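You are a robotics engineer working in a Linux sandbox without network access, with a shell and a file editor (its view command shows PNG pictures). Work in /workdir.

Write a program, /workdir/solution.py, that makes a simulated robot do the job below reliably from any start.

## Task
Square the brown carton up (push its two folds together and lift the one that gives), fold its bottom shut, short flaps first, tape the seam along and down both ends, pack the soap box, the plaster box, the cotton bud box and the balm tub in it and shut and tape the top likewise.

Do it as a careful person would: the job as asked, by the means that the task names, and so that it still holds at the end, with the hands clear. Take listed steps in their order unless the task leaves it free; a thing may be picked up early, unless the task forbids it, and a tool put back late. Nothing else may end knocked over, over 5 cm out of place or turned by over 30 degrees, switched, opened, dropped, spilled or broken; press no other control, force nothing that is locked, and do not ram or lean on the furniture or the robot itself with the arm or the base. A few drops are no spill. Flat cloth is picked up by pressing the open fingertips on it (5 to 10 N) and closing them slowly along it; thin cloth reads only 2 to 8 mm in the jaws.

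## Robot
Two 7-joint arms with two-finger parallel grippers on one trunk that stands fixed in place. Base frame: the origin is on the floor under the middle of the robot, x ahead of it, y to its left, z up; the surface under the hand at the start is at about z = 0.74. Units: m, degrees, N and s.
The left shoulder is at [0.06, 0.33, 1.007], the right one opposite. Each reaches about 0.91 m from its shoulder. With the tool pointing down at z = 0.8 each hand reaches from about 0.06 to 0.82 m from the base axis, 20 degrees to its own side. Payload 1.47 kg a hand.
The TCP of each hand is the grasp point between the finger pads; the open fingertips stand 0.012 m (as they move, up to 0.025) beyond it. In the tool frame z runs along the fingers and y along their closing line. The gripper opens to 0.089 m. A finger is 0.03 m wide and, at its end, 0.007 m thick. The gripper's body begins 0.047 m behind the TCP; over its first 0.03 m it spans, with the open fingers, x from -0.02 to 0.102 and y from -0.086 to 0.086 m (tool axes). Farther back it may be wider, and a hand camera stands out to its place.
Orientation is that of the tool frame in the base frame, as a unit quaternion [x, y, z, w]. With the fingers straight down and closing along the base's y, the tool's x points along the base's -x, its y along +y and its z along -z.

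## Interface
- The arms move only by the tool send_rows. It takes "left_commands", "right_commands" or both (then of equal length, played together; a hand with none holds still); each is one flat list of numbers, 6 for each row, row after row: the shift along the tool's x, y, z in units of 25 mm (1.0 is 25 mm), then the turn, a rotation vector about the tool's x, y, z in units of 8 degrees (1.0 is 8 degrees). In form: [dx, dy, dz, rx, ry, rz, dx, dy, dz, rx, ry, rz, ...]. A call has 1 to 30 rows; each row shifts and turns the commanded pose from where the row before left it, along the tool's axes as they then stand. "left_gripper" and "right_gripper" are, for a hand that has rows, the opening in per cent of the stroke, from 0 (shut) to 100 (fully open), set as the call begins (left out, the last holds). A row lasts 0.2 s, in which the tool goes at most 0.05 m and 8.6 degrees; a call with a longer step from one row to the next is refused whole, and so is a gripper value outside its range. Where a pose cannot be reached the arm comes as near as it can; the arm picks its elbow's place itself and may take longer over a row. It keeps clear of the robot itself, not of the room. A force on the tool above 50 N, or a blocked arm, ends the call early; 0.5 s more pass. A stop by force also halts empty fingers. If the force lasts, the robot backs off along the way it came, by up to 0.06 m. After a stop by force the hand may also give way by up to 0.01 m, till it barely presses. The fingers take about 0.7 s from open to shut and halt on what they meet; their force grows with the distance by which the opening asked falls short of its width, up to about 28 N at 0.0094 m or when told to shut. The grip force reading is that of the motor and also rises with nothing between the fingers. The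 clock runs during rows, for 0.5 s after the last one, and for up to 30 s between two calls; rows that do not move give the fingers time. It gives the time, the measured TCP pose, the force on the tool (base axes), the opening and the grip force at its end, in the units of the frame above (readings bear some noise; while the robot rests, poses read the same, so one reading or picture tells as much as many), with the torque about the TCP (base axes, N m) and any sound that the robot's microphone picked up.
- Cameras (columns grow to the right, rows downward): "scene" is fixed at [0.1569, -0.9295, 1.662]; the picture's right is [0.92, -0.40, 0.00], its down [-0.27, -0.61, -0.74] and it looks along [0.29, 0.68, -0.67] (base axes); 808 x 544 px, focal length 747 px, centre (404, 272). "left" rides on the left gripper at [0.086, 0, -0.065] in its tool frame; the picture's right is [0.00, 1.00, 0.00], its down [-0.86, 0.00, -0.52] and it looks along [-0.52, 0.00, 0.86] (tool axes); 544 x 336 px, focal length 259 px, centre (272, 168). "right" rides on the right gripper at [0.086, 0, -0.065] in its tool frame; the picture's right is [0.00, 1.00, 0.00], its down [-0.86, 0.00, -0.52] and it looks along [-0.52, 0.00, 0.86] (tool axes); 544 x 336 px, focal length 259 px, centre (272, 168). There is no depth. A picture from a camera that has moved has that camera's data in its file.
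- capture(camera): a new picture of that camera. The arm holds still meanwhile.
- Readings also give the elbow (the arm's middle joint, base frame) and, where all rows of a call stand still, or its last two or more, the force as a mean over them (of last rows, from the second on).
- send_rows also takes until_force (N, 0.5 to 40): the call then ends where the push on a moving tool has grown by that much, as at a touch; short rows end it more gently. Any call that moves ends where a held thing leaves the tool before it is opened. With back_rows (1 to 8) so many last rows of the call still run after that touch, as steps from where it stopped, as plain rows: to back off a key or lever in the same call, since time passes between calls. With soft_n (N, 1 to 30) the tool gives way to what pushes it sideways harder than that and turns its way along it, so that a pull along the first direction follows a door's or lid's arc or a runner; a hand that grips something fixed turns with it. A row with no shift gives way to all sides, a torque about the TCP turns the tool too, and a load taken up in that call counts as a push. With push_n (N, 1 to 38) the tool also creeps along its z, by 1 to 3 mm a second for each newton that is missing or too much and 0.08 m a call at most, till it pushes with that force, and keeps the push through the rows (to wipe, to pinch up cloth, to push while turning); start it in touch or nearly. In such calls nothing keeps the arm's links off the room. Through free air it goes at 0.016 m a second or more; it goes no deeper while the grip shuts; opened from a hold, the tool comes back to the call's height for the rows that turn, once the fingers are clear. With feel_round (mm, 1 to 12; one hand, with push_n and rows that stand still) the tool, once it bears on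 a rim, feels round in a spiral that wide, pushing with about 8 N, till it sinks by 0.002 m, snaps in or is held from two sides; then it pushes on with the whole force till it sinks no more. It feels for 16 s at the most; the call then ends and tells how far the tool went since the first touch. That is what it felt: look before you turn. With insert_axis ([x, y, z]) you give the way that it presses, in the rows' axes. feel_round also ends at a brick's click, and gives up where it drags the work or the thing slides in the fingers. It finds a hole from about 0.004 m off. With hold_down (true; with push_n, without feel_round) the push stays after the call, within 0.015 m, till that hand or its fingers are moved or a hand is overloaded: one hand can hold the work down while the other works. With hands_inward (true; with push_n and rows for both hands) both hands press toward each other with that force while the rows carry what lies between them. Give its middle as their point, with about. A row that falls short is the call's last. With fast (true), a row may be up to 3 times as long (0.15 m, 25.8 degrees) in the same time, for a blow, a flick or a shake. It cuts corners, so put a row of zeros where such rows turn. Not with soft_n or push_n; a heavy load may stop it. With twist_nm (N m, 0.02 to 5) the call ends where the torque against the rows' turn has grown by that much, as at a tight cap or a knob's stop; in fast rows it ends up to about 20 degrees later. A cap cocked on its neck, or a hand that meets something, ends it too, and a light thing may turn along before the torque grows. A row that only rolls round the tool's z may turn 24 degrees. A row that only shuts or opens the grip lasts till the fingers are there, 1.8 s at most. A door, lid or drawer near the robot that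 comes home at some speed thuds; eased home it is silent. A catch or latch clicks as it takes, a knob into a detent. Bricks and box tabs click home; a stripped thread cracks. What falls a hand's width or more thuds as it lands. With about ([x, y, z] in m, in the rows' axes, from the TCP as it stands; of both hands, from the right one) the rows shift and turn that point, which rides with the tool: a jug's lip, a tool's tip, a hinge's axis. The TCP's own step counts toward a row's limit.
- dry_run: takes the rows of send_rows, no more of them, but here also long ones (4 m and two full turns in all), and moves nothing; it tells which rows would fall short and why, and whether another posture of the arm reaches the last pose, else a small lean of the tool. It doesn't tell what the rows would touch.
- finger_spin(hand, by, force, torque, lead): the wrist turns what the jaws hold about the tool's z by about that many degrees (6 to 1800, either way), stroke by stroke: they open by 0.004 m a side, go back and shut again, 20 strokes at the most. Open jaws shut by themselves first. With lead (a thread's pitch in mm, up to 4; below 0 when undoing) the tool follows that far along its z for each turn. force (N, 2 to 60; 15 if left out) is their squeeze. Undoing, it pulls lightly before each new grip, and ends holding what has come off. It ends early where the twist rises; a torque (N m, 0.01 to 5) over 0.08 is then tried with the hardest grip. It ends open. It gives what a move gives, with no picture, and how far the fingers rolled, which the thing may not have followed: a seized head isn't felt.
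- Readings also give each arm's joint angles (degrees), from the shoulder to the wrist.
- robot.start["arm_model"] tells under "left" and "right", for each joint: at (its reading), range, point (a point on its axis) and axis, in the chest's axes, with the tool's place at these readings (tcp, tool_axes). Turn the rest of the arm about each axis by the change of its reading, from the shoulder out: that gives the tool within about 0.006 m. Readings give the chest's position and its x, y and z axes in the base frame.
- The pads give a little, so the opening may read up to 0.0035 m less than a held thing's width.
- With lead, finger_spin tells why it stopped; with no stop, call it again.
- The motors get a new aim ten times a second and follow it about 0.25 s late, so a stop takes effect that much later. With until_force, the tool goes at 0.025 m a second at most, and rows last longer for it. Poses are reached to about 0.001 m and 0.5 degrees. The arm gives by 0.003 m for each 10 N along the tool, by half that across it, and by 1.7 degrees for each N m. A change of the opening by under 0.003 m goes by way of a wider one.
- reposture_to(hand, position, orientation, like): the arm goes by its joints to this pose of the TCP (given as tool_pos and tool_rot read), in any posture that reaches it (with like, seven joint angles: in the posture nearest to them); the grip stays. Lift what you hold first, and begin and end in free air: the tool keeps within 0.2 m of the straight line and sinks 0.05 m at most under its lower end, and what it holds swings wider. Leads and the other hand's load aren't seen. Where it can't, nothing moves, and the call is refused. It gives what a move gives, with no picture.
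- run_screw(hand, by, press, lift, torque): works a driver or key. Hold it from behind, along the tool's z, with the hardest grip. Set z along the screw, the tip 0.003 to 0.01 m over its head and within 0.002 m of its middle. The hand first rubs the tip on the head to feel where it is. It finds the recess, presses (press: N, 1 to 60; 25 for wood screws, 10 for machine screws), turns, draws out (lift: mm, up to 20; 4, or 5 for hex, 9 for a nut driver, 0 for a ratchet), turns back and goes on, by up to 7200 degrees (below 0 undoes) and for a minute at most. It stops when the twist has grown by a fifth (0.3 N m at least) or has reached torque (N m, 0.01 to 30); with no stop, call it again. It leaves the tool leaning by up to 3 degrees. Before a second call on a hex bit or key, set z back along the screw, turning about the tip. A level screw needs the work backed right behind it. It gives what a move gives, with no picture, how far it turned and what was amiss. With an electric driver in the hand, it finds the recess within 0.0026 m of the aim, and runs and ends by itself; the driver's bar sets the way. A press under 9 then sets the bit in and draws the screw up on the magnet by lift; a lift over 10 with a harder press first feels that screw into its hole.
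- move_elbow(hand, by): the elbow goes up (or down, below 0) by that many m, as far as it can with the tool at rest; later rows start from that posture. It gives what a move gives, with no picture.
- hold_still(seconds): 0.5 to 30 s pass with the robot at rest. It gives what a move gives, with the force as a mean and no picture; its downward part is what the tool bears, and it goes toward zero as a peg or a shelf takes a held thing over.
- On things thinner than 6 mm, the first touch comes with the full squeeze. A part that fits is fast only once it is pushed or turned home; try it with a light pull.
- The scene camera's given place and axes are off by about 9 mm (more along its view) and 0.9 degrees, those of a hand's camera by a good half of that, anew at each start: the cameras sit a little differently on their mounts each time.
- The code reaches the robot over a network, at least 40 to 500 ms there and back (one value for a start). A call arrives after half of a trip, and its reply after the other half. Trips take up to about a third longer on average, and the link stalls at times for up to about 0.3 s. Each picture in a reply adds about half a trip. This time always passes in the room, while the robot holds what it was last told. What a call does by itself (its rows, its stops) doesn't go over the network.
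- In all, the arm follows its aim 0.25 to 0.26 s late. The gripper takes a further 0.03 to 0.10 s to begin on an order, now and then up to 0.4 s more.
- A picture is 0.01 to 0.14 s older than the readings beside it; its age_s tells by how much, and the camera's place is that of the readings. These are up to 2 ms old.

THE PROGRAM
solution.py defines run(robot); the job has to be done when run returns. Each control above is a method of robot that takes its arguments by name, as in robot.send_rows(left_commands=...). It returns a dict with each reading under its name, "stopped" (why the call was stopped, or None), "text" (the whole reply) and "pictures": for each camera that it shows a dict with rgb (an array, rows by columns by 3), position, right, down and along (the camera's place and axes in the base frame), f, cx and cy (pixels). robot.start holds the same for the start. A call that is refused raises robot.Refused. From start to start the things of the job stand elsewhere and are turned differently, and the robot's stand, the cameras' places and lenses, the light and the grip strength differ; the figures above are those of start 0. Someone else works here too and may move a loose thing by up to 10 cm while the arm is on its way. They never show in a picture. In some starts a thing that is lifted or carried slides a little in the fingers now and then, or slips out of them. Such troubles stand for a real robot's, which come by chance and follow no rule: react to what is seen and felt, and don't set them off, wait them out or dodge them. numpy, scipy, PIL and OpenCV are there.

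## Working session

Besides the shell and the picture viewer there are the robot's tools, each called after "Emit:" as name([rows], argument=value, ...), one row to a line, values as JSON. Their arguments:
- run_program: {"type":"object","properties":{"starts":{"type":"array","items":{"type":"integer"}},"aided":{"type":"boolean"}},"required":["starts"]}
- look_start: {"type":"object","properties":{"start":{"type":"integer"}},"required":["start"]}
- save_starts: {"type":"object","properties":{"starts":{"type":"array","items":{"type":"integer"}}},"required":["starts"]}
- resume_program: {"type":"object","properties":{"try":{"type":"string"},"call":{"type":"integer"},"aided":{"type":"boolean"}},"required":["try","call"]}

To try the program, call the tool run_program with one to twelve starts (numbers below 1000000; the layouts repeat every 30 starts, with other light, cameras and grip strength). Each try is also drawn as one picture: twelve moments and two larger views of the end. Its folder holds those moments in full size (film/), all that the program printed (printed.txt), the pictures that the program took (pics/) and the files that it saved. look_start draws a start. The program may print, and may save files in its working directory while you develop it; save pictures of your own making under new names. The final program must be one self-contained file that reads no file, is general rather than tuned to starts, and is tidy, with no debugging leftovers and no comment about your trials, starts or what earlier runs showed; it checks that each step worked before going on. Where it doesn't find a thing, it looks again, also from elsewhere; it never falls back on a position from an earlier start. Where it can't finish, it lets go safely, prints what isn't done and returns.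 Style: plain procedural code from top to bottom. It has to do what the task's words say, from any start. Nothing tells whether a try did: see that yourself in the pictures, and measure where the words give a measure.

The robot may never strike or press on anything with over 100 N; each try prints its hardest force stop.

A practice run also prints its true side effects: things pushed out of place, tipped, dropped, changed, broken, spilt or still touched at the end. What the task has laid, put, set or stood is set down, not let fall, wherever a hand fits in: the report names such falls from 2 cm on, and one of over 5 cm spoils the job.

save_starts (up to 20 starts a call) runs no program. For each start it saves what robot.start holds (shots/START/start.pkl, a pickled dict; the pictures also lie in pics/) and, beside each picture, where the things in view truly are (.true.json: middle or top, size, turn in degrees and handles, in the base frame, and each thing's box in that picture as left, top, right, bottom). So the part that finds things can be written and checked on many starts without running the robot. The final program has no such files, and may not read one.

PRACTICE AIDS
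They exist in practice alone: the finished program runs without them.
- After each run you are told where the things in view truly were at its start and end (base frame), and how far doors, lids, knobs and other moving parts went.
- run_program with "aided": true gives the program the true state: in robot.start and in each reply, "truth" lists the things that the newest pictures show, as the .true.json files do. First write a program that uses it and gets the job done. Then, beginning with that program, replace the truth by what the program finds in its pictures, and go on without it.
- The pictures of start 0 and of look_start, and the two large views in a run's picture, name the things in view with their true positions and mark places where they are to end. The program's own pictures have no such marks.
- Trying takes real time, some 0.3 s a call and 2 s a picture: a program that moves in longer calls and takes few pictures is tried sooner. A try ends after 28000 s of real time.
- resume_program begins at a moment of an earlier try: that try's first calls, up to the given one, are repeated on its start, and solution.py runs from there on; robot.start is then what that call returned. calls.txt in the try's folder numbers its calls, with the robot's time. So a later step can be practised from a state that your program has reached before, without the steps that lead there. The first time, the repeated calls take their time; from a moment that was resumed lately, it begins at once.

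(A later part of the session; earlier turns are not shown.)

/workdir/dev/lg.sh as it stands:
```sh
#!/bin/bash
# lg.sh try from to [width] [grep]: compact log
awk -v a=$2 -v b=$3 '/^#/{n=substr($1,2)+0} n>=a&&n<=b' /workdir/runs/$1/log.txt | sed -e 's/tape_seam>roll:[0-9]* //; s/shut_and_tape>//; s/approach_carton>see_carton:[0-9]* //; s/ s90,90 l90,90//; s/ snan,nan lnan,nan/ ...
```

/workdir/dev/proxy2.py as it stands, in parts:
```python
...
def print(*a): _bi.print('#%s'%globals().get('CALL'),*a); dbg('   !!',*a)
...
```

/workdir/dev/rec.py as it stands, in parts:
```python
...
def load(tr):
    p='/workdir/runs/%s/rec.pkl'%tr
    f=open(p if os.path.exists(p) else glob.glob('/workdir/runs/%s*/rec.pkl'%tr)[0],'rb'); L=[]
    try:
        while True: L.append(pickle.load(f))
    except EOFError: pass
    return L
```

```bash
cd /workdir && bash dev/lg.sh 078_start17 112 331 200 'RDROP|=gun_in|reach_in:|!!|STOP|seize|shove|set_down|=carton'; cat runs/078_start17/printed.txt
```

```text
#117 bring_gun>advance:315 t276 L[402,-141,942] F[-2,0,10] w60 R[491,27,1182] F[0,-1,0] w0 !! Trouble: a thing slipped out of the right hand
#129 find_carton>look_down:710 PIC right =carton B[411,-111,866] y-5 W87 bo f86,85,50,50 q312
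#136 find_stray>look_twice:1399 PIC right =gun_in [656,264,768] y-78 up0,1,-10 q200
#140 find_stray>look_twice:1399 PIC right =gun_in [657,264,767] y-79 up0,1,-10 q154
#150 shove>reach_in:1495 t358 R[673,192,827] F[0,-1,3] w0 B[401,-115,866] y-4 W87 bo s89,nan lnan,53 STOP row 1 (right hand): the force on the tool changed by as muc !! Trouble: a hand met something o
#164 find_carton>look_down:710 PIC left =carton B[399,-117,866] y-4 W88 bo f86,85,50,50 q308
#172 find_stray>look_twice:1399 PIC right =gun_in [658,263,768] y-80 up0,1,-10 q151
#176 find_stray>look_twice:1399 PIC right =gun_in [658,263,768] y-80 up0,1,-10 q156
#186 shove>reach_in:1495 t434 R[683,202,826] F[-1,0,1] w0 B[400,-116,866] y-4 W87 bo s89,nan lnan,53 tap[663,268,768] y-77 t174 STOP row 2 (right hand): the force on the tool changed by as muc !! Trou
#200 find_carton>look_down:710 PIC left =carton B[399,-118,866] y-4 W87 bo f87,85,50,50 q316
#208 find_stray>look_twice:1399 PIC right =gun_in [665,268,768] y-77 up0,1,-10 q155
#212 find_stray>look_twice:1399 PIC right =gun_in [664,268,768] y-77 up0,1,-10 q154
#222 shove>reach_in:1495 t508 R[608,293,776] F[0,-2,4] w0 B[400,-116,866] y-4 W87 bo s89,nan lnan,nan
#223 fetch_gun>shove:1534 t514 R[672,178,777] F[0,2,1] w0 B[399,-116,866] y-4 W87 bo s89,nan lnan,53 tap[726,145,769] y-107 t180
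#224 fetch_gun>shove:1535 t515 R[665,191,774] F[0,1,0] w0
#225 shove>draw_out:1508 t517 R[604,157,844] F[-1,0,0] w0 B[392,-129,866] y-3 W87 bo s89,nan l53,53
#226 shove>draw_out:1508 t518 R[604,157,844] F[0,0,-1] w0
#227 shove>draw_out:1508 t518 R[604,157,844] F[-1,0,0] w0
#228 shove>rise:304 t521 R[604,158,1059] F[1,0,0] w0
#234 find_stray>look_twice:1399 PIC right =gun_in [728,145,768] y-107 up0,0,-10 q156
#238 find_stray>look_twice:1399 PIC right =gun_in [728,145,768] y-107 up0,-1,-10 q153
#248 shove>reach_in:1495 t573 R[695,186,782] F[0,0,2] w0 B[392,-129,866] y-3 W87 bo s89,nan lnan,53 tap[729,146,768] y-107 t178 STOP row 3 (right hand): the force on the tool changed by as muc !! Trou
#262 find_carton>look_down:710 PIC left =carton B[391,-130,866] y-3 W88 bo f87,85,50,50 q292
#270 find_stray>look_twice:1399 PIC right =gun_in [732,146,766] y-108 up0,0,-10 q147
#274 find_stray>look_twice:1399 PIC right =gun_in [732,146,766] y-108 up0,-1,-10 q146
#285 shove>reach_in:1495 t654 R[687,159,817] F[-1,1,2] w0 B[392,-129,866] y-3 W87 bo s89,nan lnan,53 tap[732,150,768] y-105 t174 STOP row 2 (right hand): the force on the tool changed by as muc !! Tro
#299 find_carton>look_down:710 PIC left =carton B[391,-130,866] y-3 W88 bo f87,85,50,50 q311
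#307 find_stray>look_twice:1399 PIC right =gun_in [735,150,766] y-105 up1,-1,-10 q148
#311 find_stray>look_twice:1399 PIC right =gun_in [735,150,765] y-105 up1,-1,-10 q143
#321 shove>reach_in:1495 t733 R[698,198,774] F[0,0,1] w0 B[392,-129,866] y-3 W87 bo s89,nan lnan,nan
#322 fetch_gun>shove:1534 t739 R[698,64,774] F[-1,2,4] w0 B[392,-129,866] y-3 W87 bo s89,nan lnan,53 tap[738,29,769] y-103 t174
#323 fetch_gun>shove:1535 t740 R[699,76,774] F[0,0,3] w0 tap[738,36,768] y-103 t174
#324 shove>draw_out:1508 t742 R[628,61,843] F[0,0,1] w0 B[392,-129,866] y-3 W87 bo s89,nan l53,53
#325 shove>draw_out:1508 t743 R[629,61,843] F[0,0,0] w0
#326 shove>draw_out:1508 t744 R[629,61,843] F[0,0,0] w0
#327 shove>rise:304 t746 R[628,58,1060] F[1,1,0] w0

#117 Trouble: a thing slipped out of the right hand
#150 Trouble: a hand met something on its way
#186 Trouble: a hand met something on its way
#248 Trouble: a hand met something on its way
#285 Trouble: a hand met something on its way
stopped early
calls 331
```

```bash
cd /workdir && sed -n 1,330p src/c_steps.py
```

```text
# ---------------------------------------------------------------- the carton

def approach_carton(poses_at, wrist=None, widths=None, others=()):
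    """Bring the hands to poses over the carton and look, till the carton stays where it was seen."""
    for _ in range(4):
        box = S["box"]
        if wrist:
            rise()
            for hand, pose in poses_at(box).items():
                swing(hand, shifted(pose, Z * max(0, 1.0 - pose[0][2])), wrist)
        go(poses_at(box), rows=4, widths=widths)
        wrist, seen = None, see_carton(poses_at(box), others)
        if norm(seen["mid"] - box["mid"]) < 0.025 and seen["u"] @ box["u"] > cos(8):
            return seen
    raise Trouble("the carton does not stay in its place")


def look_down(hand, x, y, height=0.45, lean=0):
    """A view of a place on the table from high above, with the fingers open."""
    rise([hand])
    swing(hand, camera_pose(np.array([x, y, TABLE]), turn(Y, lean) @ -Z, height, -X), CAMERA_FAR)
    grip(hand, STROKE)
    return photo(hand)


def survey():
    """Find the flat carton, learn from it how the cameras sit, and pick the place to work at."""
    for x in (0.47, 0.56, 0.42):
        S["mount"] = {hand: np.zeros(6) for hand in HANDS}
        views = [look_down("right", x, -0.17), look_down("left", x, 0.26)]
        flat = {"u": Y, "v": X, "angle": 2.0, "stance": "lying", "bottom": np.zeros(4), "top": np.zeros(4)}
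        box = carton_in(views[:1], [{**flat, "mid": spot} for spot in blobs(views[0], coloured(views[0], "card"), TABLE + 0.007)], 42, 0.03)
        if box:
            go({hand: camera_pose(box["mid"] + 0.17 * side * Y, -Z, 0.38, turn(Z, -70 * side) @ -X) for hand, side in SIDES.items()})
            box = calibrate(views + [photo(hand) for hand in HANDS], box)
        if box:
            x, y = front_wall(box)[:2]
            S.update(box=box, work=np.array([max(0.405, x - 0.087), max(-0.135, y - 0.155), TABLE]))
            S.update(back=np.array([x + 0.185, y - 0.05, TABLE]), shelf=np.array([x + 0.19, y - 0.235, 1.245]))
            S["leaflet"] = board(leaning(S["back"], 0), 0.27)
            S["home"] = (np.array([x + 0.08, y - 0.40, TABLE + GUN_HALF]), np.eye(3))
            return
    raise Trouble("the flat carton is not to be seen")


def front_wall(box):
    """The middle of the wall that a lying carton rests on, at the table's height."""
    point = box["mid"] + box["u"] * 0.075 * cos(box["angle"])
    return np.array([point[0], point[1], TABLE])


def pressed_together(u, least):
    return min(side * reading(hand, "contact_force") @ u for hand, side in SIDES.items()) > least


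def square_up():
    """Push the two folds together, lift the right one, and bend the walls past square so that they spring back to it."""
    gap = 0.030

    def left_edge(box, s, lean):
        axes = tool_axes(-sin(lean) * box["u"] - cos(lean) * Z, box["v"])
        return place(front_wall(box) + s * box["u"] + Z * (0.0003 + 0.014 * sin(lean)), axes, [0, 0.007, TIP])

    def right_edge(box, s, height, lean):
        axes = tool_axes(sin(lean) * box["u"] - cos(lean) * Z, box["v"])
        return place(front_wall(box) + s * box["u"] + Z * height, axes, [0, gap / 2, tip_length(gap)])

    def outside(box, margin, lift=0.0):
        start = box["angle"] if box["angle"] > 10 else 2
        return {"left": shifted(left_edge(box, 0.11 + margin, 10), Z * lift),
                "right": right_edge(box, -0.11 - 0.15 * cos(start) - margin, 0.008 + 0.15 * (sin(start) - sin(2)) + lift, 20)}

    box = approach_carton(lambda b: outside(b, 0.014, 0.07), CAMERA_FAR, {"left": 0, "right": gap})
    u, start = box["u"], box["angle"] if box["angle"] > 10 else 2
    touch(outside(box, 0.014, 0.004))
    go(outside(box, 0.014), rows=2)
    squeeze = np.interp(start, [0, 10, 30, 80], [0.017, 0.017, 0.006, 0.002])
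    go(outside(box, -squeeze), rows=10)
    if start < 10 and not pressed_together(u, 5):
        raise Trouble("the fingertips did not get the folds")
    (left, left_axes), (right, right_axes) = measured("left"), measured("right")
    left_fold = (left + left_axes @ [0, 0.007, TIP] - front_wall(box)) @ u
    hinge = (right + right_axes @ [0, gap / 2, tip_length(gap)] - front_wall(box)) @ u + 0.15 * cos(start)

    def opening(angle):
        slide = 0.04 * (angle - start) / (90 - start)
        push = np.interp(angle, [0, 10, 30, 80], [0.018, 0.018, 0.006, 0.002])
        sag = np.interp(angle, [0, 20, 60, 80], [0, 0, 0.005, 0.007])
        return {"left": left_edge(box, left_fold - slide - push, np.interp(angle, [20, 70], [10, 25])),
                "right": right_edge(box, hinge - slide + (push - 0.15) * cos(angle), 0.008 + 0.15 * (sin(angle) - sin(2)) - sag, 20)}

    def top_edge(angle, sag=None, lean=0):
        sag = np.interp(angle, [85, 110, 125], [0.005, 0.003, 0.001]) if sag is None else sag
        return {"right": right_edge(box, hinge - 0.04 - 0.15 * cos(angle), 0.0065 + 0.15 * sin(angle) - sag, lean)}

    angles = np.r_[span(2, 15, 1.3), span(15, 80, 2.6)]
    sweep(opening, angles[angles > min(start, 79)])
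    go({"left": shifted(S["left"], u * 0.002), **top_edge(86, 0.010, 10)}, rows=6)
    go({"left": shifted(S["left"], u * 0.003), **top_edge(92, 0.007, 2)}, rows=6)
    shift("left", u * 0.012 + Z * 0.004, rows=3)
    shift("left", u * 0.02 + Z * 0.06)
    shift("left", u * 0.10 + Z * 0.12)
    sweep(top_edge, span(92, 135, 3))
    wait(22)
    sweep(top_edge, span(135, 105, 3))
    go(top_edge(100, -0.02), rows=4)
    shift("right", -u * 0.10 + Z * 0.10)
    S["box"] = {**box, "mid": front_wall(box) - u * 0.04 + Z * MIDDLE["lying"], "angle": 90.0}
    box = approach_carton(over_ends, CAMERA_UP, others=[{"angle": angle} for angle in (2.0, 35.0, 65.0)])
    if abs(box["angle"] - 90) > 8:
        raise Trouble("the carton is not square")


def at_ends(point, u, tilt, reach):
    """Both hands with their fingertips on the end walls, reach from the point, swung by tilt about u."""
    down = turn(u, tilt) @ -Z
    return {hand: place(point + side * reach * u, tool_axes(-side * cos(38) * u + sin(38) * down, -down), [0.015, 0, tip_length(0.056)])
            for hand, side in SIDES.items()}


def over_ends(box):
    return at_ends(np.array([box["mid"][0], box["mid"][1], 0.97]), box["u"], 0, 0.20)


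def work_spot(stance):
    """Where the carton is to stand: within reach of both hands, and clear of the tape gun."""
    x, y = S["work"][:2]
    x, y = {"bottom up": (x, y), "lying": (x - 0.02, y + 0.04), "upright": (x, -0.085)}[stance]
    return np.array([x, max(y, S["home"][0][1] + 0.235), TABLE])


def in_place(box):
    return box["stance"] == S["stance"] and norm((box["mid"] - work_spot(S["stance"]))[:2]) < 0.03 and box["u"] @ Y > cos(13)


def approach_work(*arguments, **options):
    box = approach_carton(*arguments, **options)
    if not in_place(box):
        raise Trouble("the carton has left the place of work")
    return box


def carry_carton(tilt, end_tilt, stance):
    """Press the carton between the hands, turn it about its length and set it down at the place of work."""
    spot, above = work_spot(stance), 0.03 if stance == "upright" else 0.0
    box = approach_carton(over_ends, CAMERA_UP, dict.fromkeys(HANDS, 0.052))
    S["stance"] = stance
    if box["stance"] == stance:
        if in_place(box):
            return
        tilt = end_tilt = 0
    u, hold = box["u"], box["mid"] + Z * above
    rest = spot + Z * MIDDLE[stance] + turn(Y, end_tilt - tilt) @ Z * above

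    def carried(k, lift):
        point = hold + (rest - hold) * k
        swung = abs(end_tilt - tilt) * k
        point[2] = TABLE + (hold[2] - TABLE) * cos(swung) + (rest[2] - TABLE) * sin(swung) + lift
        return at_ends(point, unit(u + (Y - u) * k), tilt + (end_tilt - tilt) * k, 0.107)

    touch(at_ends(hold + Z * 0.04, u, tilt, 0.15))
    touch(at_ends(hold, u, tilt, 0.128))
    go(carried(0, 0), step=0.004)
    if not pressed_together(u, 3):
        raise Trouble("the hands do not hold the carton")
    # The fingers open a little on the way, so that one of them may lift off the wall without ending the move.
    stations = [(0, 0.008), (0, 0.016)] + [(k, 0.016) for k in span(0, 1, 0.05)] + [(1, lift) for lift in span(0.016, 0, 0.003)]
    sweep(lambda station: carried(*station), stations, dict.fromkeys(HANDS, 0.056))
    go(at_ends(rest, Y, end_tilt, 0.12), step=0.004, widths=dict.fromkeys(HANDS, 0.06))
    go(at_ends(rest + Z * 0.03, Y, end_tilt, 0.15), step=0.015)
    S["box"] = {**box, "mid": spot + Z * MIDDLE[stance], "u": Y, "v": X, "stance": stance}
    if approach_carton(over_ends, others=[{"stance": box["stance"]}])["stance"] != stance:
        raise Trouble("the carton did not come to stand " + stance)


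def fold_short_flaps():
    """Fold both short flaps in together, far enough and for long enough that they stay down."""
    def pressing(box, angle, off=0.0, lift=0.0):
        poses = {}
        for hand, side in SIDES.items():
            inward = -side * box["u"]
            along, out = sin(angle) * inward + cos(angle) * Z, sin(angle) * Z - cos(angle) * inward
            point = box["mid"] - 0.1115 * inward + Z * (0.047 + lift) + 0.055 * along + (0.0015 + off) * out
            edge = -0.015 * np.clip((105 - angle) / 15, -1, 1)
            poses[hand] = place(point, tool_axes(sin(15) * inward - cos(15) * Z, -inward), [edge, 0, TIP])
        return poses

    def hovering(box):
        return pressing(box, 0, 0.03, 0.07)

    box = approach_work(hovering, CAMERA_OUT, {"left": 0, "right": 0})
    deepest = 138 if box["stance"] == "upright" else 142
    touch(pressing(box, 0, 0.025))
    go(pressing(box, 0), step=0.008)
    sweep(lambda angle: pressing(box, angle), np.r_[span(0, 130, 6), span(130, deepest, 3)])
    wait(30)
    sweep(lambda angle: pressing(box, angle), span(deepest, 60, 6))
    go(pressing(box, 45, lift=0.07), step=0.02)
    S["box"] = {**box, **folded(box, 86, 86, 0, 0)}
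    box = approach_carton(hovering)
    if not all(far_flap_down(view, box) for view in S["views"]):
        raise Trouble("a short flap does not stay down")


def from_near(box):
    """The left hand's axes for holding the seam, leaning back out of the tape gun's way."""
    back = sin(28) * box["u"] - cos(28) * box["v"]
    return tool_axes(-sin(55) * back - cos(55) * Z, -back)


def on_seam(box, s, lift):
    """The left hand with one open fingertip on each long flap."""
    return place(box["mid"] + s * box["u"] + Z * (HALF_H + lift), from_near(box), [-0.015, 0, tip_length(0.06)])


def fold_long_flaps():
    """Fold both long flaps shut and leave the left hand holding them."""
    def pressing(box, angle, off=0.0, lift=0.0):
        u, poses = box["u"], {}
        for hand, side in SIDES.items():
            inward = side * box["v"]
            along, out = sin(angle) * inward + cos(angle) * Z, sin(angle) * Z - cos(angle) * inward
            hinge = box["mid"] - 0.0765 * inward - u * (0.05 if side > 0 else 0.091) + Z * (0.051 + lift)
            point = hinge + ((0.062 if side > 0 else 0.059) + 0.003 * cos(angle)) * along + (off + np.interp(angle, [0, 32], [0.008, 0.0015])) * out
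            # One corner of each fingertip keeps its place on the flap: sliding would drag the carton about.
            axes = from_near(box) if side > 0 else tool_axes(sin(28) * u - cos(28) * Z + sin(8) * box["v"], -u)
            poses[hand] = place(point, axes, [-0.015 * side, 0.007 * np.sign(axes[:, 1] @ inward), TIP])
        return poses

    def hovering(box):
        return pressing(box, 0, 0.02, 0.07)

    rise()
    swing("right", shifted(hovering(S["box"])["right"], Z * 0.03 - Y * 0.05), CAMERA_OUT)
    swing("left", shifted(hovering(S["box"])["left"], Z * 0.04 + Y * 0.12), FROM_NEAR)
    box = approach_work(hovering, widths={"left": 0, "right": 0}, others=[folded(S["box"], 86, 86, long, long) for long in (0, 50, 90)])
    u, v = box["u"], box["v"]
    touch(pressing(box, 0, 0.02))
    go(pressing(box, 0), step=0.008)
    if not sweep(lambda angle: pressing(box, angle), span(0, 94, 5), until_force=25):
        S["jammed"] = True
        raise Trouble("the long flaps jam on the short ones")
    for width in (0.02, 0.04, 0.06):
        point = box["mid"] - 0.059 * u - 0.019 * v + Z * 0.056
        go({"left": place(point, from_near(box), [-0.015, width / 2 + 0.0035, tip_length(width)])}, rows=2, widths={"left": width})
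    go({"left": on_seam(box, -0.031, -0.010)}, rows=3)
    S["way out"]["left"] = [on_seam(box, -0.031, 0.06)]
    shift("right", Z * 0.02, step=0.005)
    shift("right", Z * 0.09 - u * 0.09)
    S["box"] = {**box, **folded(box, 90, 90, 90, 90)}
    see_carton(["right"])
    check_hold()


def check_hold():
    """The left hand has to press on the flaps with both fingertips, one on each side of the seam."""
    (position, axes), force = measured("left"), reading("left", "contact_force")
    tips = axes @ [-0.015, 0, tip_length(0.06)]
    moment, aside = reading("left", "moment") - np.cross(tips, force), (position + tips - S["box"]["mid"]) @ S["box"]["v"]
    if force[2] < 6 or abs(np.cross(Z, moment) @ axes[:, 1]) > 0.025 * force[2] or abs(aside) > 0.012:
        raise Trouble("the long flaps are not held shut")


# ---------------------------------------------------------------- the tape gun

def about_nose(gun, angle, lean, lift=0.0, at=GUN_GRIP):
    """The right hand at the handle of a gun that lay on either face and is tipped up about its nose."""
    face = np.sign(gun[1][2, 2])
    axes, mirror = gun[1] * [1, face, face], [1, face, 1]
    point = gun[0] + axes @ (GUN_NOSE * mirror + turn(Y, angle) @ ((at - GUN_NOSE) * mirror)) + Z * lift
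    return {"right": place(point, axes @ turn(Y, -lean) @ np.diag([face, -face, -1]), [0, 0, 0.0245])}


def level(gun):
    """The pose of a gun that lies on a face, without the tilt that a fit leaves."""
    return np.array([gun[0][0], gun[0][1], TABLE + GUN_HALF]), tool_axes(Z * gun[1][2, 2], gun[1][:, 0])


def lift_gun(gun):
    """Pinch the handle lightly, tip the gun up till it hangs from the fingers, then grip it hard."""
    for _ in range(3):
        go(about_nose(gun, 0, 0, 0.2), widths={"right": 0.056})
        touch(about_nose(gun, 0, 0, 0.07))
        guess, gun = gun, gun_in([photo("right")], [gun])
        if gun is None:
            raise Trouble("the tape gun is no longer where it was")
        gun = level(gun)
        if norm(gun[0] - guess[0]) < 0.015:
            break
    if not S["astray"]:
        S["home"] = gun
    touch(about_nose(gun, 0, 0, 0.04))
    touch(about_nose(gun, 0, 0), 6)
    go(about_nose(gun, 0, 0), rows=5, widths={"right": 0.0187})
    if not 0.0195 < reading("right", "width") < 0.026:
        grip("right", 0.056)
        raise Trouble("the fingers did not get the gun's handle")
    S["astray"], S["holding"]["right"], S["held"] = "tape gun", (0.012, None), held([0, 0, 0.028, 90 + 7 * gun[1][2, 2], 0, 0])
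    sweep(lambda angle: about_nose(gun, angle, 0.52 * angle), span(0, 65, 2.5))
    grip("right", 0)
    go(about_nose(gun, 65, 0.52 * 65, 0.04), step=0.01)
    wait(0.5)
    S["closed"] = reading("right", "width")
    check_seat()


def pinched():
    """The point of the gun that lies between the fingertips."""
    return S["held"][1].T @ ([0, 0, 0.0245] - S["held"][0])


def check_seat():
    seen, slid = see_held_gun(), GUN_GRIP[0] - pinched()[0]
    if not seen or slid > 0.018:
        S["way out"]["right"] = [shifted(pose, Z * max(slid, 0)) for pose in S["way out"]["right"]]
        raise Trouble("the tape gun does not hang in the fingers as it should")


def take_gun():
    for ahead, aside in ((0, 0), (0.08, 0.08), (-0.08, -0.08)):
        view = look_down("right", min(S["home"][0][0] + ahead, 0.7), S["home"][0][1] + aside, 0.42)
        gun = gun_in([view], gun_guesses(view, [np.eye(3)]))
        if gun:
            return lift_gun(level(gun))
    raise Trouble("the tape gun is not to be seen")


def return_gun():
    """Stand the gun on its nose where it lay, and lay it down with a light grip."""
    def laying(angle, lift=0.0):
```

```bash
cd /workdir && sed -n 330,642p src/c_steps.py
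```

```text
    def laying(angle, lift=0.0):
        lean = np.degrees(np.arctan2(S["held"][1][2, 0], S["held"][1][0, 0])) - 60
        # The nose slides ahead by about a centimetre as the gun goes down.
        gun = shifted(S["home"], -0.011 * S["home"][1][:, 0])
        return about_nose(gun, angle, lean * angle / 60, lift, pinched())

    go(laying(60, 0.06), step=0.02, spin=5)
    see_held_gun()
    go(laying(60, 0.025), step=0.02, spin=3)
    go(laying(60, -0.006), step=0.005, until_force=3)
    sweep(laying, span(60, 3, 2.5), {"right": 0.0187})
    go(laying(0, -0.004), step=0.003, until_force=4)
    release("right", 0.056)
    shift("right", Z * 0.07, step=0.02)
    gun = gun_in([photo("right")], [S["home"]])
    rise(["right"])
    if gun is None or not at_home(gun):
        raise Trouble("the tape gun is not back in its place")
    S["astray"] = None


def at_home(gun):
    return norm(gun[0] - S["home"][0]) < 0.025 and norm(rotvec(gun[1] @ S["home"][1].T)) < np.radians(12)


def gun_at(box, s, height, lean, aside=0.0):
    """The right hand's pose for the roller's middle at s along the seam and a height over the shut flaps."""
    ahead = -box["u"]
    axes = tool_axes(box["v"], -cos(lean) * ahead - sin(lean) * Z)
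    point = box["mid"] + s * ahead + Z * (HALF_H + height) + aside * box["v"]
    return {"right": place(point, axes @ S["held"][1].T, S["held"][0] + S["held"][1] @ ROLLER)}


def roller_state(box, lean):
    """Where the roller is, and the force on it: as a vector, and as an angle from the first wall's normal."""
    position, axes = measured("right")
    origin, gun = axes @ S["held"][0], axes @ S["held"][1]
    arm, weight = origin + gun @ ROLLER, -Z * GUN_WEIGHT
    moment = reading("right", "moment") - np.cross(origin + gun @ GUN_MASS_AT, weight)
    force = unit(arm) * ((reading("right", "contact_force") - weight) @ unit(arm)) + np.cross(moment, arm) / (arm @ arm)
    force -= box["v"] * (force @ box["v"])
    if norm(force) > 18:
        raise Trouble("the roller is caught")
    at = position + arm - box["mid"]
    return {"s": -at @ box["u"], "height": at[2] - HALF_H, "aside": at @ box["v"], "force": force, "lean": lean,
            "angle": (np.degrees(np.arctan2(force[2], force @ box["u"])) + 90) % 360 - 90}


def roll(box, state, by, angle, push, lean=None):
    """Move the roller on, pressing it with push on a face whose normal has that angle."""
    lean = state["lean"] if lean is None else lean
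    ahead = -box["u"]

    def give(force, lean):
        along = cos(lean) * ahead + sin(lean) * Z
        return 0.0026 * force - 0.0021 * along * (along @ force)

    if reading("right", "width") > S["closed"] + 0.0012:
        # The load pries the fingers open: more of it would only turn the gun in them.
        push = min(push, max(norm(state["force"]), 4.5))
    roller = S["held"][0] + S["held"][1] @ ROLLER
    point = S["right"][0] + S["right"][1] @ roller + by - 0.5 * state["aside"] * box["v"]
    point += give(state["force"], state["lean"]) - give(push * (sin(angle) * Z - cos(angle) * ahead), lean)
    pose = place(point, turn(np.cross(Z, ahead), state["lean"] - lean) @ S["right"][1], roller)
    rows = int(max(norm(pose[0] - S["right"][0]) / 0.006, abs(lean - state["lean"]) / 2.5)) + 1
    play({"right": between(S["right"], pose, rows) + [pose] * 3})
    return roller_state(box, lean)


def bring_gun(box):
    """Carry the gun to the carton's left end: low and behind the carton, or over it where there is no room."""
    aside, low = min(0.16, S["back"][0] - 0.045 - box["mid"][0]), TABLE + 0.05 - box["mid"][2] - HALF_H
    if aside > 0.135:
        way = [(0.17, low, 50, aside), (-0.10, low, 45, aside), (-0.175, low, 62, aside - 0.02), (-0.175, -0.06, 76, 0.06)]
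    else:
        way = [(0.22, 0.03, 45, 0.09), (0.03, 0.03, 42, 0.08), (-0.16, 0.03, 50, 0.08), (-0.16, -0.02, 72, 0.03)]
    for station in way + [(-0.15, -0.06, 86, 0)]:
        advance("right", gun_at(box, *station)["right"], step=0.03, spin=5)
    check_seat()
    advance("right", gun_at(box, -0.15, -0.06, 86)["right"], rows=3)


def tape_seam():
    """Roll tape up the left wall, along the seam and down the right wall, and cut it."""
    box, stay = S["box"], np.zeros(3)
    u, v = box["u"], box["v"]
    check_hold()
    state = roll(box, roller_state(box, 86), -u * 0.025, 0, 1)
    for push in (2.5, 3, 3.5, 4, 4.5, 5, 5.5):
        state = roll(box, state, stay, 0, push)
    while state["height"] < -0.014 or state["angle"] < 20 and state["height"] < 0.015:
        if state["height"] < -0.04:
            S["heard"].clear()
        state = roll(box, state, Z * np.clip(-0.004 - state["height"], 0.005, 0.0125), 0, 5.5)
    S["way out"]["right"].append(gun_at(box, -0.145, 0.01, 86)["right"])
    for _ in range(16):
        if state["angle"] < 76:
            a = np.clip(state["angle"], 0, 90)
            b = min(a + 30, 90)
            state = roll(box, state, ROLLER_R * ((cos(b) - cos(a)) * u + (sin(b) - sin(a)) * Z), b, 5.5)
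    for _ in range(2):
        state = roll(box, state, -u * 0.012, 90, 7)
    if state["s"] < -0.1 or state["force"] @ u > 4:
        raise Trouble("the roller did not get over the edge")
    shift("left", Z * 0.03, step=0.004)
    shift("left", -v * 0.12, step=0.02)
    S["way out"]["left"] = [S["left"]]
    state = roller_state(box, 86)
    while state["s"] < 0.085:
        S["way out"]["right"] = [gun_at(box, 0.20, 0.04, 45)["right"], shifted(S["right"], Z * 0.05)]
        state = roll(box, state, -u * 0.02, 90, 6.5, np.interp(state["s"] + 0.02, [-0.085, 0.085], [86, 25]))
        if state["height"] < -0.005:
            raise Trouble("the roller is off the seam")
    go({"left": shifted(on_seam(box, 0.06, 0.02), -v * 0.12)}, step=0.02)
    go({"left": on_seam(box, 0.06, 0.02)}, step=0.02)
    go({"left": on_seam(box, 0.06, -0.010)}, step=0.005)
    S["way out"] = {"left": [on_seam(box, 0.06, 0.03)], "right": [gun_at(box, 0.20, 0.0, 45)["right"], gun_at(box, 0.15, 0.03, 25)["right"]]}
    state = roller_state(box, state["lean"])
    while state["force"][2] > 2.5 and state["s"] < 0.14:
        state = roll(box, state, -u * 0.004, 90, 5.5, 25)
    state = roll(box, state, -u * 0.003 - Z * 0.012, 180, 0, 8)
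    S["way out"]["right"] = [gun_at(box, 0.20, -0.03, 55)["right"], gun_at(box, 0.16, -0.03, 20)["right"]]
    for _ in range(5):
        if -state["force"] @ u < 4.7:
            state = roll(box, state, -Z * max(0.014 + state["height"], 0), 180, 5.5)
    for depth in (0.016, 0.026, 0.037):
        state = roll(box, state, -Z * max(depth + state["height"], 0), 180, 5.5)
    # A second strip closes any gap in the first, wherever it parts itself.
    S["rolled"] = "snap" not in S["heard"] or upper_end(box) in S["strips"]
    S["strips"].append(upper_end(box))
    state = roll(box, state, -Z * (0.052 + state["height"]), 180, 5.5)
    S["heard"].clear()
    for lean in (25, 40, 45, 50, 55):
        if "snap" not in S["heard"]:
            state = roll(box, state, stay, 180, 4.5, lean)
    roll(box, state, stay, 180, 0)
    shift("right", -u * 0.03, step=0.005)
    go(gun_at(box, 0.20, -0.03, 55), step=0.015, spin=4)
    shift("left", Z * 0.03, step=0.005)
    S["way out"] = {hand: [] for hand in HANDS}
    upright = tool_axes(-Z, S["left"][1][:, 0])
    go({"left": (S["left"][0] + Z * 0.05, upright)}, step=0.02, spin=6)
    go({"left": (box["mid"] * [1, 1, 0] + u * 0.14 + Z * 1.02, upright)}, step=0.03)


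def shut_and_tape():
    """Fold the long flaps shut, tape them, put the gun back and look the tape over."""
    if S.pop("jammed", False) and max(S["box"][upper_end(S["box"])][2:]) < 25:
        fold_short_flaps()
    if not S["rolled"]:
        fold_long_flaps()
        take_gun()
        bring_gun(S["box"])
        tape_seam()
        return_gun()
    box = approach_carton(over_ends, CAMERA_UP)
    rolled, S["rolled"] = S["rolled"], False
    if not rolled or not all(taped(view, box) for view in S["views"]):
        raise Trouble("the tape does not run in one piece from end wall to end wall")


# ---------------------------------------------------------------- the goods

def find_good(name):
    """Look for one of the goods to the left of the carton, from one place after another."""
    x, y = S["work"][0] + 0.08, S["box"]["mid"][1] + 0.37
    for ahead, aside, lean in ((0, 0, 18), (0.1, 0, 0), (-0.1, 0, 18), (0, -0.15, 10)):
        good = good_in([look_down("left", x + ahead, y + aside, 0.42, lean)], name)
        if good:
            return good
    S["astray"] = name
    raise Trouble("the %s is not to be seen" % name)


def between_fingers(name):
    """The point of the left hand, level with its fingertips, that is on the upright axis of a held good."""
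    return np.array([0 if name == "balm tub" else -OFF_MIDDLE, 0, tip_length(GOODS[name][0])])


def over_good(name, good, lift):
    """The left hand across the width of one of the goods, with the camera away from the arm and without a half turn of the wrist."""
    along = X if name == "balm tub" else good[1][:, 1]
    along = along * np.sign(along @ (good[0] - shoulder("left") + 0.4 * S["left"][1][:, 0]))
    point = np.array([good[0][0], good[0][1], TRAY_TOP + 0.009 + lift])
    return {"left": place(point, tool_axes(-Z, along), between_fingers(name))}


def handy(name, good):
    """Whether one of the goods lies flat to the left of the carton, with room for the hand."""
    flat = good[1][2, 2] > cos(12) and good[0][2] < TABLE + 0.036
    spare = room([over_good(name, good, lift)["left"] for lift in (0, 0.03, 0.06)], GOODS[name][0] + 0.022)
    return flat and good[0][1] > S["box"]["mid"][1] + HALF_L and spare.min() > 0.004


def in_carton(good):
    at = good[0] - S["box"]["mid"]
    return abs(at @ S["box"]["u"]) < HALF_L and abs(at @ S["box"]["v"]) < HALF_W and at[2] < 0.02


def make_room(hand):
    """Slide a finger that stands on a neighbour into the gap, and widen the gap to both sides."""
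    shift(hand, -Z * 0.003, rows=3)
    closing = unit(S[hand][1][:, 1] * [1, 1, 0])
    side = closing * np.sign(np.cross(Z, reading(hand, "moment")) @ closing)
    shift(hand, -0.024 * side, step=0.003)
    shift(hand, 0.024 * side, step=0.003)


def take_good(name):
    """Grip one of the goods and lift it."""
    width = GOODS[name][0]
    good = find_good(name)
    for _ in range(7):
        if not handy(name, good):
            S["astray"] = name
            raise Trouble("the %s does not lie ready to be gripped" % name)
        go(over_good(name, good, 0.12), widths={"left": width + 0.022})
        go(over_good(name, good, 0.07), step=0.03)
        guess, good = good, good_in([photo("left")], name)
        if good is None or norm((good[0] - guess[0])[:2]) > 0.015:
            good = good or find_good(name)
        elif go(over_good(name, good, 0.04), until_force=6) and go(over_good(name, good, 0), until_force=6):
            break
        else:
            make_room("left")
            shift("left", Z * 0.03, step=0.01)
    else:
        raise Trouble("the fingers find no room beside the " + name)
    grip("left", width - 0.008)
    if abs(reading("left", "width") - width) > 0.0045:
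        grip("left", width + 0.022)
        raise Trouble("the fingers did not get the " + name)
    S["astray"], S["holding"]["left"] = name, (width - 0.006, S["left"])
    go(over_good(name, good, 0.08), step=0.02)


def inside(box, end, aside, lift, lean=0.0, pitch=6.0, along=0.05):
    """The left hand in one half of the carton, with its fingertips at a lift over the floor and its camera toward the other half."""
    u, v = end * box["u"], box["v"]
    point = box["mid"] * [1, 1, 0] + along * u + aside * v + Z * (CARTON_FLOOR + lift)
    return place(point, tool_axes(sin(pitch) * u + sin(lean) * v - cos(lean) * Z, -u), [0, 0, tip_length(0.05)])


def free_quarters():
    """The quarters of the carton's floor that are still empty, each as an end and a side, the far side first."""
    return [quarter for quarter in product((-1, 1), (1, -1)) if quarter not in S["packed"].values()]


def put_in(name, end, side):
    """Carry one of the goods into a quarter of the carton and set it on the floor."""
    take_good(name)
    x, y = S["left"][0][:2]
    go({"left": (np.array([max(x - 0.04, min(x, S["work"][0])), y, 0.98]), S["left"][1])}, step=0.03)
    halfway = turn(Z, (heading(S["left"][1]) - 90 * end) / 2) @ X
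    go({"left": (np.array([S["work"][0], S["box"]["mid"][1] + 0.2, 1.0]), tool_axes(-Z, halfway))}, step=0.03, spin=6)
    box = approach_work(lambda b: {"left": inside(b, end, 0, 0.215, 0, 0), "right": over_ends(b)["right"]})
    tips, holding = S["left"][0] + S["left"][1] @ between_fingers(name), S["holding"]["left"]
    good = good_in(S["views"][:1], name, tips[2] - 0.009, [np.eye(3)])
    if good and norm((good[0] - tips)[:2]) > 0.011:
        raise Trouble("the %s sits off its place in the fingers" % name)
    # The hand is nearly as wide as the carton: it leans, so that its knuckles pass the flaps' edges one after the other.
    lean = 16 * side
    for aside, lift in ((0.028, 0.19), (0.029, 0.104), (0.016, 0.096), (0.016, 0.075)):
        advance("left", inside(box, end, aside * side, lift, lean), touch, force=7, spin=3)
    for along, aside, spare in ((0.05, 0.025, 0.008), (0.056, 0.025, 0.012), (0.056, 0.029, 0.015)):
        above, low, down = ({"left": inside(box, end, aside * side, lift, lean, along=along)} for lift in (0.062, 0.028, 0.01))
        go(above, step=0.006, spin=3)
        if go(low, until_force=7):
            go(down, step=0.004, until_force=3)
            release("left", GOODS[name][0] + spare)
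            go(above, step=0.008)
            go({"left": inside(box, end, 0, 0.06)}, rows=8, widths={"left": 0})
            if reading("left", "width") < 0.01:
                S["packed"][name] = (end, side)
                return leave_carton(box, end)
            S["holding"]["left"] = holding
    raise Trouble("the %s does not come to lie on the carton's floor" % name)


def leave_carton(box, end):
    go({"left": inside(box, end, 0, 0.085)}, step=0.015)
    go({"left": inside(box, end, 0, 0.215)}, step=0.025)
    S["way out"]["left"] = []


def push_to_wall(name, end, good):
    """Push one of the goods to the carton's far wall with the shut fingers."""
    box = S["box"]
    aside = ((good_shape(name, good)[0] - box["mid"]) @ box["v"]).min() - 0.021
    aside, lean = max(aside, -0.05), np.interp(aside, [-0.05, -0.03], [-26, -11])
    for lift in (0.1, 0.06):
        advance("left", inside(box, end, 0, lift), touch, force=7)
    go({"left": inside(box, end, aside, 0.05, lean)}, step=0.008, spin=3)
    if go({"left": inside(box, end, aside, 0.012, lean)}, until_force=7):
        go({"left": inside(box, end, 0.062 - GOODS[name][0], 0.012, 4)}, step=0.004, spin=3)
    leave_carton(box, end)


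def pack(name):
    """Put one of the goods into the carton. One on the far side is then pushed to the wall, to leave room for the fingers."""
    if name not in S["packed"]:
        put_in(name, *free_quarters()[0])
    end, side = S["packed"][name]
    for pushes_left in (3, 2, 1, 0):
        box = approach_work(lambda b: {"left": inside(b, end, 0, 0.215), "right": over_ends(b)["right"]}, widths={"left": 0})
        good = good_in(S["views"][:1], name, CARTON_FLOOR)
        if good is None or not in_carton(good):
            S["astray"] = name
            raise Trouble("the %s is not seen in the carton" % name)
        S["astray"] = None
        if side < 0 or (good[0] - box["mid"]) @ box["v"] > 0.039 or not pushes_left:
            return
        push_to_wall(name, end, good)
```

```bash
cd /workdir && ls shots | head -50 | tr '\n' ' '; python - <<'P'
import json,glob
for s in range(30):
    f=sorted(glob.glob(f'shots/{s}/pics/*scene.true.json')) 
    if not f: continue
    t=json.load(open(f[0]))
    if s==0: print(json.dumps(t)[:2500])
P
```

```text
0 1 10 11 12 13 14 15 16 17 18 19 2 20 21 22 23 24 25 26 27 28 29 3 4 5 6 7 8 9 {"time_s": 0.0, "things": [{"name": "brown carton", "centre": [0.421, -0.005, 0.742], "size": [0.22, 0.101, 0.004], "yaw": -90.0, "tilt": 0, "foot_top_z": [0.74, 0.743]}, {"name": "soap box", "centre": [0.374, 0.305, 0.761], "size": [0.052, 0.082, 0.03], "yaw": -90.0, "tilt": 0, "foot_top_z": [0.746, 0.776], "box": [238, 175, 286, 210]}, {"name": "brown carton inside", "top": [0.376, -0.005, 0.818], "size": [0.208, 0.138], "yaw": -90.0}, {"name": "plaster box", "centre": [0.374, 0.215, 0.759], "size": [0.05, 0.075, 0.026], "yaw": -90.0, "tilt": 0, "foot_top_z": [0.746, 0.772], "box": [252, 202, 297, 236]}, {"name": "cotton bud box", "centre":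 [0.496, 0.305, 0.763], "size": [0.05, 0.085, 0.034], "yaw": -90.0, "tilt": 0, "foot_top_z": [0.746, 0.78], "box": [296, 160, 344, 196]}, {"name": "balm tub", "centre": [0.496, 0.215, 0.762], "size": [0.052, 0.052, 0.033], "yaw": -90.0, "tilt": 0, "foot_top_z": [0.746, 0.779], "box": [321, 188, 347, 216]}, {"name": "brown carton left wall", "centre": [0.421, 0.03, 0.748], "moves": "turns", "axis": [-1.0, 0.0, 0.0], "pivot": [0.421, -0.045, 0.749], "now": 2.0, "shut_open": [90.0, 0.0], "box": [291, 245, 367, 309]}, {"name": "brown carton left top flap", "centre": [0.506, 0.03, 0.748], "handles": [[0.536, 0.03, 0.748]], "moves": "turns", "axis": [0.0, 1.0, -0.03], "pivot": [0.468, 0.03, 0.748], "now": 0.0, "shut_open": [90.0, 0.0], "box": [340, 236, 407, 294]}, {"name": "brown carton front top flap", "centre": [0.51, -0.005, 0.742], "handles": [[0.54, -0.005, 0.742]], "moves": "turns", "axis": [0.0, -1.0, 0.0], "pivot": [0.472, -0.005, 0.742], "now": 0.0, "shut_open": [90.0, 0.0], "box": [370, 237, 408, 295]}, {"name": "brown carton back wall", "centre": [0.421, -0.155, 0.751], "moves": "turns", "axis": [-1.0, 0.0, 0.0], "pivot": [0.421, -0.265, 0.749], "now": 178.0, "shut_open": [90.0, 0.0], "box": [314, 294, 421, 407]}, {"name": "brown carton back top flap", "centre": [0.51, -0.155, 0.751], "handles": [[0.54, -0.155, 0.751]], "moves": "turns", "axis": [0.0, 1.0, 0.0], "pivot": [0.472, -0.155, 0.751], "now": 0.0, "shut_open": [90.0, 0.0], "box": [371, 283, 464, 384]}, {"name": "brown carton left bottom flap", "centre": [0.336, 0.03, 0.748], "handles": [[0.306, 0.006, 0.749]], "moves": "turns", "axis": [0.0, -1.0, 0.03], "pivot": [0.374, 0.03, 0.748], "now": 0.0, "shut_open": [90.0, 0.0], "box": [252, 259, 316, 322]}, {"name": "brown carton front bottom flap", "centre": [0.332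, -0.005, 0.742], "handles": [[0.302, 0.031, 
```

```bash
cd /workdir && ls runs/078_start26 runs/078_start26/film; bash dev/lg.sh 078_start20 112 331 200 'RDROP|=gun_in|reach_in:|!!|STOP|seize|shove'; bash dev/lg.sh 078_start23 112 331 220 'RDROP|=gun_in|reach_in:|!!|STOP|seize|shove'; bash dev/lg.sh 078_start14 112 331 200 'RDROP|=gun_in|reach_in:|!!|STOP|seize|shove'
```

```text
runs/078_start26:
calls.txt
film
film.png
log.txt
pics
printed.txt
rec.pkl
solution.py

runs/078_start26/film:
00_0s.png
01_25s.png
02_58s.png
03_97s.png
04_135s.png
05_197s.png
06_232s.png
07_293s.png
08_370s.png
09_468s.png
10_580s.png
11_685s.png
#115 check_seat>see_held_gun:657 PIC right =see_he True roller -43,33,255 tau 101 grip -92,-17,-3 q71 RDROP {'k': np.int64(2), 'f': 0.6149888406967153, 'n': 0}
#120 bring_gun>advance:315 t298 L[479,-162,942] F[-1,1,12] w60 R[632,-64,1093] F[0,0,0] w0 !! Trouble: a thing slipped out of the right hand
#138 find_stray>look_twice:1399 PIC right =gun_in [657,-4,789] y-93 up4,-9,1 q173
#142 find_stray>look_twice:1399 PIC right =gun_in [659,-5,788] y-93 up3,-9,2 q175
#153 seize>reach_in:1495 t375 R[660,-69,892] F[1,0,2] w77 STOP row 2 (right hand): the force on the tool changed by as muc !! Trouble: a hand met something on its way
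#173 find_stray>look_twice:1399 PIC right =gun_in [656,-4,789] y-94 up4,-9,1 q173
#177 find_stray>look_twice:1399 PIC right =gun_in [659,-5,788] y-93 up3,-9,2 q169
#187 seize>reach_in:1495 t438 R[659,-66,889] F[0,0,0] w78 tap[651,-7,791] y-95 t90 STOP row 2 (right hand): the force on the tool changed by as muc !! Trouble: a hand met something on its way
#207 find_stray>look_twice:1399 PIC right =gun_in [655,-4,789] y-94 up4,-9,1 q183
#211 find_stray>look_twice:1399 PIC right =gun_in [658,-5,788] y-93 up3,-9,2 q175
#222 seize>reach_in:1495 t514 R[657,-42,833] F[0,0,0] w78
#223 seize>grip:263 t516 R[657,-42,834] F[0,0,1] w54 tap[659,-4,789] y-90 t90
#227 fetch_gun>set_down:1584 t531 R[600,-484,824] F[0,-1,-3] w54 tap[638,-516,792] y165 t48 STOP row 2 (right hand): the force on the tool changed by as muc
#228 fetch_gun>set_down:1585 t533 R[601,-483,823] F[1,0,-2] w54 STOP row 1 (right hand): the force on the tool changed by as muc
#237 find_stray>look_twice:1399 PIC right =gun_in [649,-458,772] y162 up0,0,10 q247
#241 find_stray>look_twice:1399 PIC right =gun_in [649,-458,773] y162 up0,0,10 q232
#252 seize>reach_in:1495 t592 R[700,-458,787] F[1,-1,0] w42 B[489,-132,866] y-3 W87 bo snan,90 lnan,53
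#253 seize>grip:263 t594 R[700,-458,786] F[0,1,0] w22
#256 fetch_gun>set_down:1584 t604 R[539,-490,789] F[0,0,-3] w22 tap[540,-438,771] y70 t1 STOP row 2 (right hand): the force on the tool changed by as muc
#257 fetch_gun>set_down:1585 t606 R[538,-490,787] F[0,0,-2] w22 STOP row 1 (right hand): the force on the tool changed by as muc
#267 find_stray>look_twice:1399 PIC right =gun_in [539,-438,772] y70 up0,1,10 q208
#271 find_stray>look_twice:1399 PIC right =gun_in [539,-438,772] y70 up0,0,10 q227
#278 seize>reach_in:1495 t658 R[538,-490,788] F[1,1,0] w41
#279 seize>grip:263 t660 R[538,-490,789] F[0,1,1] w22
#282 fetch_gun>set_down:1584 t669 R[538,-490,789] F[-1,-1,-2] w22 tap[586,-469,769] y5 t0 STOP row 2 (right hand): the force on the tool changed by as muc
#283 fetch_gun>set_down:1585 t670 R[538,-491,789] F[0,0,-2] w22 STOP row 1 (right hand): the force on the tool changed by as muc
#292 find_stray>look_twice:1399 PIC right =gun_in [587,-469,772] y6 up0,0,10 q256

#116 bring_gun>advance:315 t276 L[479,-163,942] F[-1,1,11] w61 R[592,-14,1169] F[0,-1,0] w0 !! Trouble: a thing slipped out of the right hand
#134 find_stray>look_twice:1399 PIC right =gun_in [636,232,795] y-87 up2,-10,0 q201
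#138 find_stray>look_twice:1399 PIC right =gun_in [636,232,795] y-88 up2,-10,0 q157
#149 seize>reach_in:1495 t355 R[631,173,830] F[0,-1,1] w78 tap[635,246,801] y-87 t90
#150 seize>grip:263 t357 R[632,173,830] F[0,-1,3] w58
#154 fetch_gun>set_down:1584 t375 R[593,-464,836] F[0,0,-4] w55 B[497,-125,866] y-7 W87 bo snan,89 l53,53 tap[666,-488,808] y177 t52 STOP row 2 (right hand): the arm was blocked (hand on something 
#155 fetch_gun>set_down:1584 t376 L[350,421,1060] F[-1,0,-1] w89 R[594,-464,836] F[0,0,-4] w55 B[496,-125,866] y-7 W87 bo snan,89 l53,53 !! Trouble: the arm met something
#159 let_go:1349 t389 R[631,175,839] F[0,0,-3] w55 B[485,-60,866] y0 W90 bo s87,nan l53,53 tap[639,248,801] y-91 t84 STOP row 2 (right hand): the force on the tool changed by as muc
#174 find_stray>look_twice:1399 PIC right =gun_in None q318
#179 find_stray>look_twice:1399 PIC right =gun_in [651,249,796] y-100 up2,-10,1 q155
#183 find_stray>look_twice:1399 PIC right =gun_in [656,250,793] y-98 up2,-10,2 q114
#195 seize>reach_in:1495 t458 R[644,192,829] F[0,-2,6] w78 B[485,-60,866] y0 W90 bo s87,nan l53,53 bud[632,339,763] y102 t0 tap[657,271,803] y-100 t90
#196 seize>grip:263 t460 R[643,193,828] F[0,0,4] w56 bud[630,342,763] y100 t0 tap[653,276,804] y-93 t85
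#200 fetch_gun>set_down:1584 t477 R[588,-438,822] F[-1,1,-2] w54 tap[672,-457,801] y180 t50 STOP row 2 (right hand): the force on the tool changed by as muc
#201 fetch_gun>set_down:1585 t478 R[588,-438,821] F[0,1,-3] w54 STOP row 1 (right hand): the force on the tool changed by as muc
#211 find_stray>look_twice:1399 PIC right =gun_in [652,-416,771] y-154 up0,0,10 q251
#215 find_stray>look_twice:1399 PIC right =gun_in [652,-416,773] y-154 up0,0,10 q240
#227 seize>reach_in:1495 t534 R[691,-379,788] F[-1,0,0] w41
#228 seize>grip:263 t535 R[691,-379,788] F[0,1,0] w22
#229 set_down>carry_low:1551 t539 R[690,-379,836] F[-1,0,-1] w0 tap[659,-396,769] y-156 t0 STOP row 7 (right hand): the held thing left the tool; the comma
#230 set_down>carry_low:1551 t539 L[350,421,1060] F[0,0,0] w89 STOP row 1 (right hand): the held thing left the tool; the comma !! Trouble: a thing slipped out of the right hand
#246 find_stray>look_twice:1399 PIC right =gun_in [660,-396,772] y-156 up0,0,10 q230
#258 seize>reach_in:1495 t599 R[698,-360,788] F[0,0,1] w41 B[485,-59,866] y0 W90 bo snan,87 l53,53
#259 seize>grip:263 t600 R[698,-360,788] F[0,0,0] w22
#262 fetch_gun>set_down:1584 t612 R[538,-447,788] F[0,-1,-3] w22 tap[571,-488,769] y-70 t0 STOP row 2 (right hand): the force on the tool changed by as muc
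#263 fetch_gun>set_down:1585 t613 R[538,-447,789] F[0,0,-1] w22 STOP row 1 (right hand): the force on the tool changed by as muc
#273 find_stray>look_twice:1399 PIC right =gun_in [572,-489,771] y-70 up0,0,10 q242
#277 find_stray>look_twice:1399 PIC right =gun_in [572,-488,772] y-70 up0,0,10 q241
#285 seize>reach_in:1495 t664 R[538,-448,784] F[0,1,0] w41
#286 seize>grip:263 t665 R[538,-449,784] F[-2,2,0] w22
#289 fetch_gun>set_down:1584 t673 R[538,-447,803] F[1,0,-5] w22 tap[584,-423,783] y8 t6 STOP row 2 (right hand): the force on the tool changed by as muc
#290 fetch_gun>set_down:1585 t675 R[538,-447,784] F[0,1,-2] w22 tap[585,-423,769] y7 t0 STOP row 1 (right hand): the force on the tool changed by as muc
#299 find_stray>look_twice:1399 PIC right =gun_in [586,-424,770] y7 up0,0,10 q253

#115 bring_gun>advance:315 t274 L[399,-164,942] F[-2,1,11] w60 R[558,-345,1068] F[0,0,0] w0 !! Trouble: a thing slipped out of the right hand
#132 find_stray>look_twice:1399 PIC right =gun_in [535,-131,791] y-89 up3,-9,4 q113
#136 find_stray>look_twice:1399 PIC right =gun_in [535,-132,793] y-89 up3,-8,4 q148
#146 seize>reach_in:1495 t350 R[549,-186,834] F[1,1,0] w78 B[337,-119,866] y-21 W88 bo s89,89 lnan,53 tap[472,-140,769] y-100 t0
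#147 seize>grip:263 t352 R[549,-186,834] F[-1,0,0] w0
#148 seize>grip:263 t354 R[549,-186,834] F[0,0,0] w77 !! Trouble: the fingers did not get the stray thing
#174 find_stray>look_twice:1399 PIC right =gun_in [471,-140,769] y-100 up0,-1,10 q142
#178 find_stray>look_twice:1399 PIC right =gun_in [472,-141,771] y-99 up0,0,10 q173
#186 seize>reach_in:1495 t448 R[471,-90,784] F[0,0,1] w42 B[336,-119,866] y-21 W88 bo s89,89 lnan,53
#187 seize>grip:263 t449 R[472,-90,786] F[0,-1,4] w33
#190 fetch_gun>set_down:1584 t461 R[444,-458,801] F[0,0,-3] w22 tap[477,-498,774] y-70 t2 STOP row 2 (right hand): the force on the tool changed by as muc
#201 find_stray>look_twice:1399 PIC right B[335,-118,866] y-20 W88 bo snan,89 lnan,nan =gun_in [475,-498,769] y-70 up0,-1,10 q221
#209 seize>reach_in:1495 t500 R[444,-457,784] F[0,-1,0] w41 B[335,-118,866] y-20 W88 bo snan,89 l53,53
#210 seize>grip:263 t502 R[444,-457,786] F[2,1,2] w22
#213 fetch_gun>set_down:1584 t510 R[444,-459,784] F[0,-1,-4] w22 tap[495,-449,769] y-9 t0 STOP row 2 (right hand): the force on the tool changed by as muc
#223 find_stray>look_twice:1399 PIC right B[335,-118,866] y-20 W88 bo snan,89 lnan,nan =gun_in [496,-449,770] y-9 up0,0,10 q239
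```

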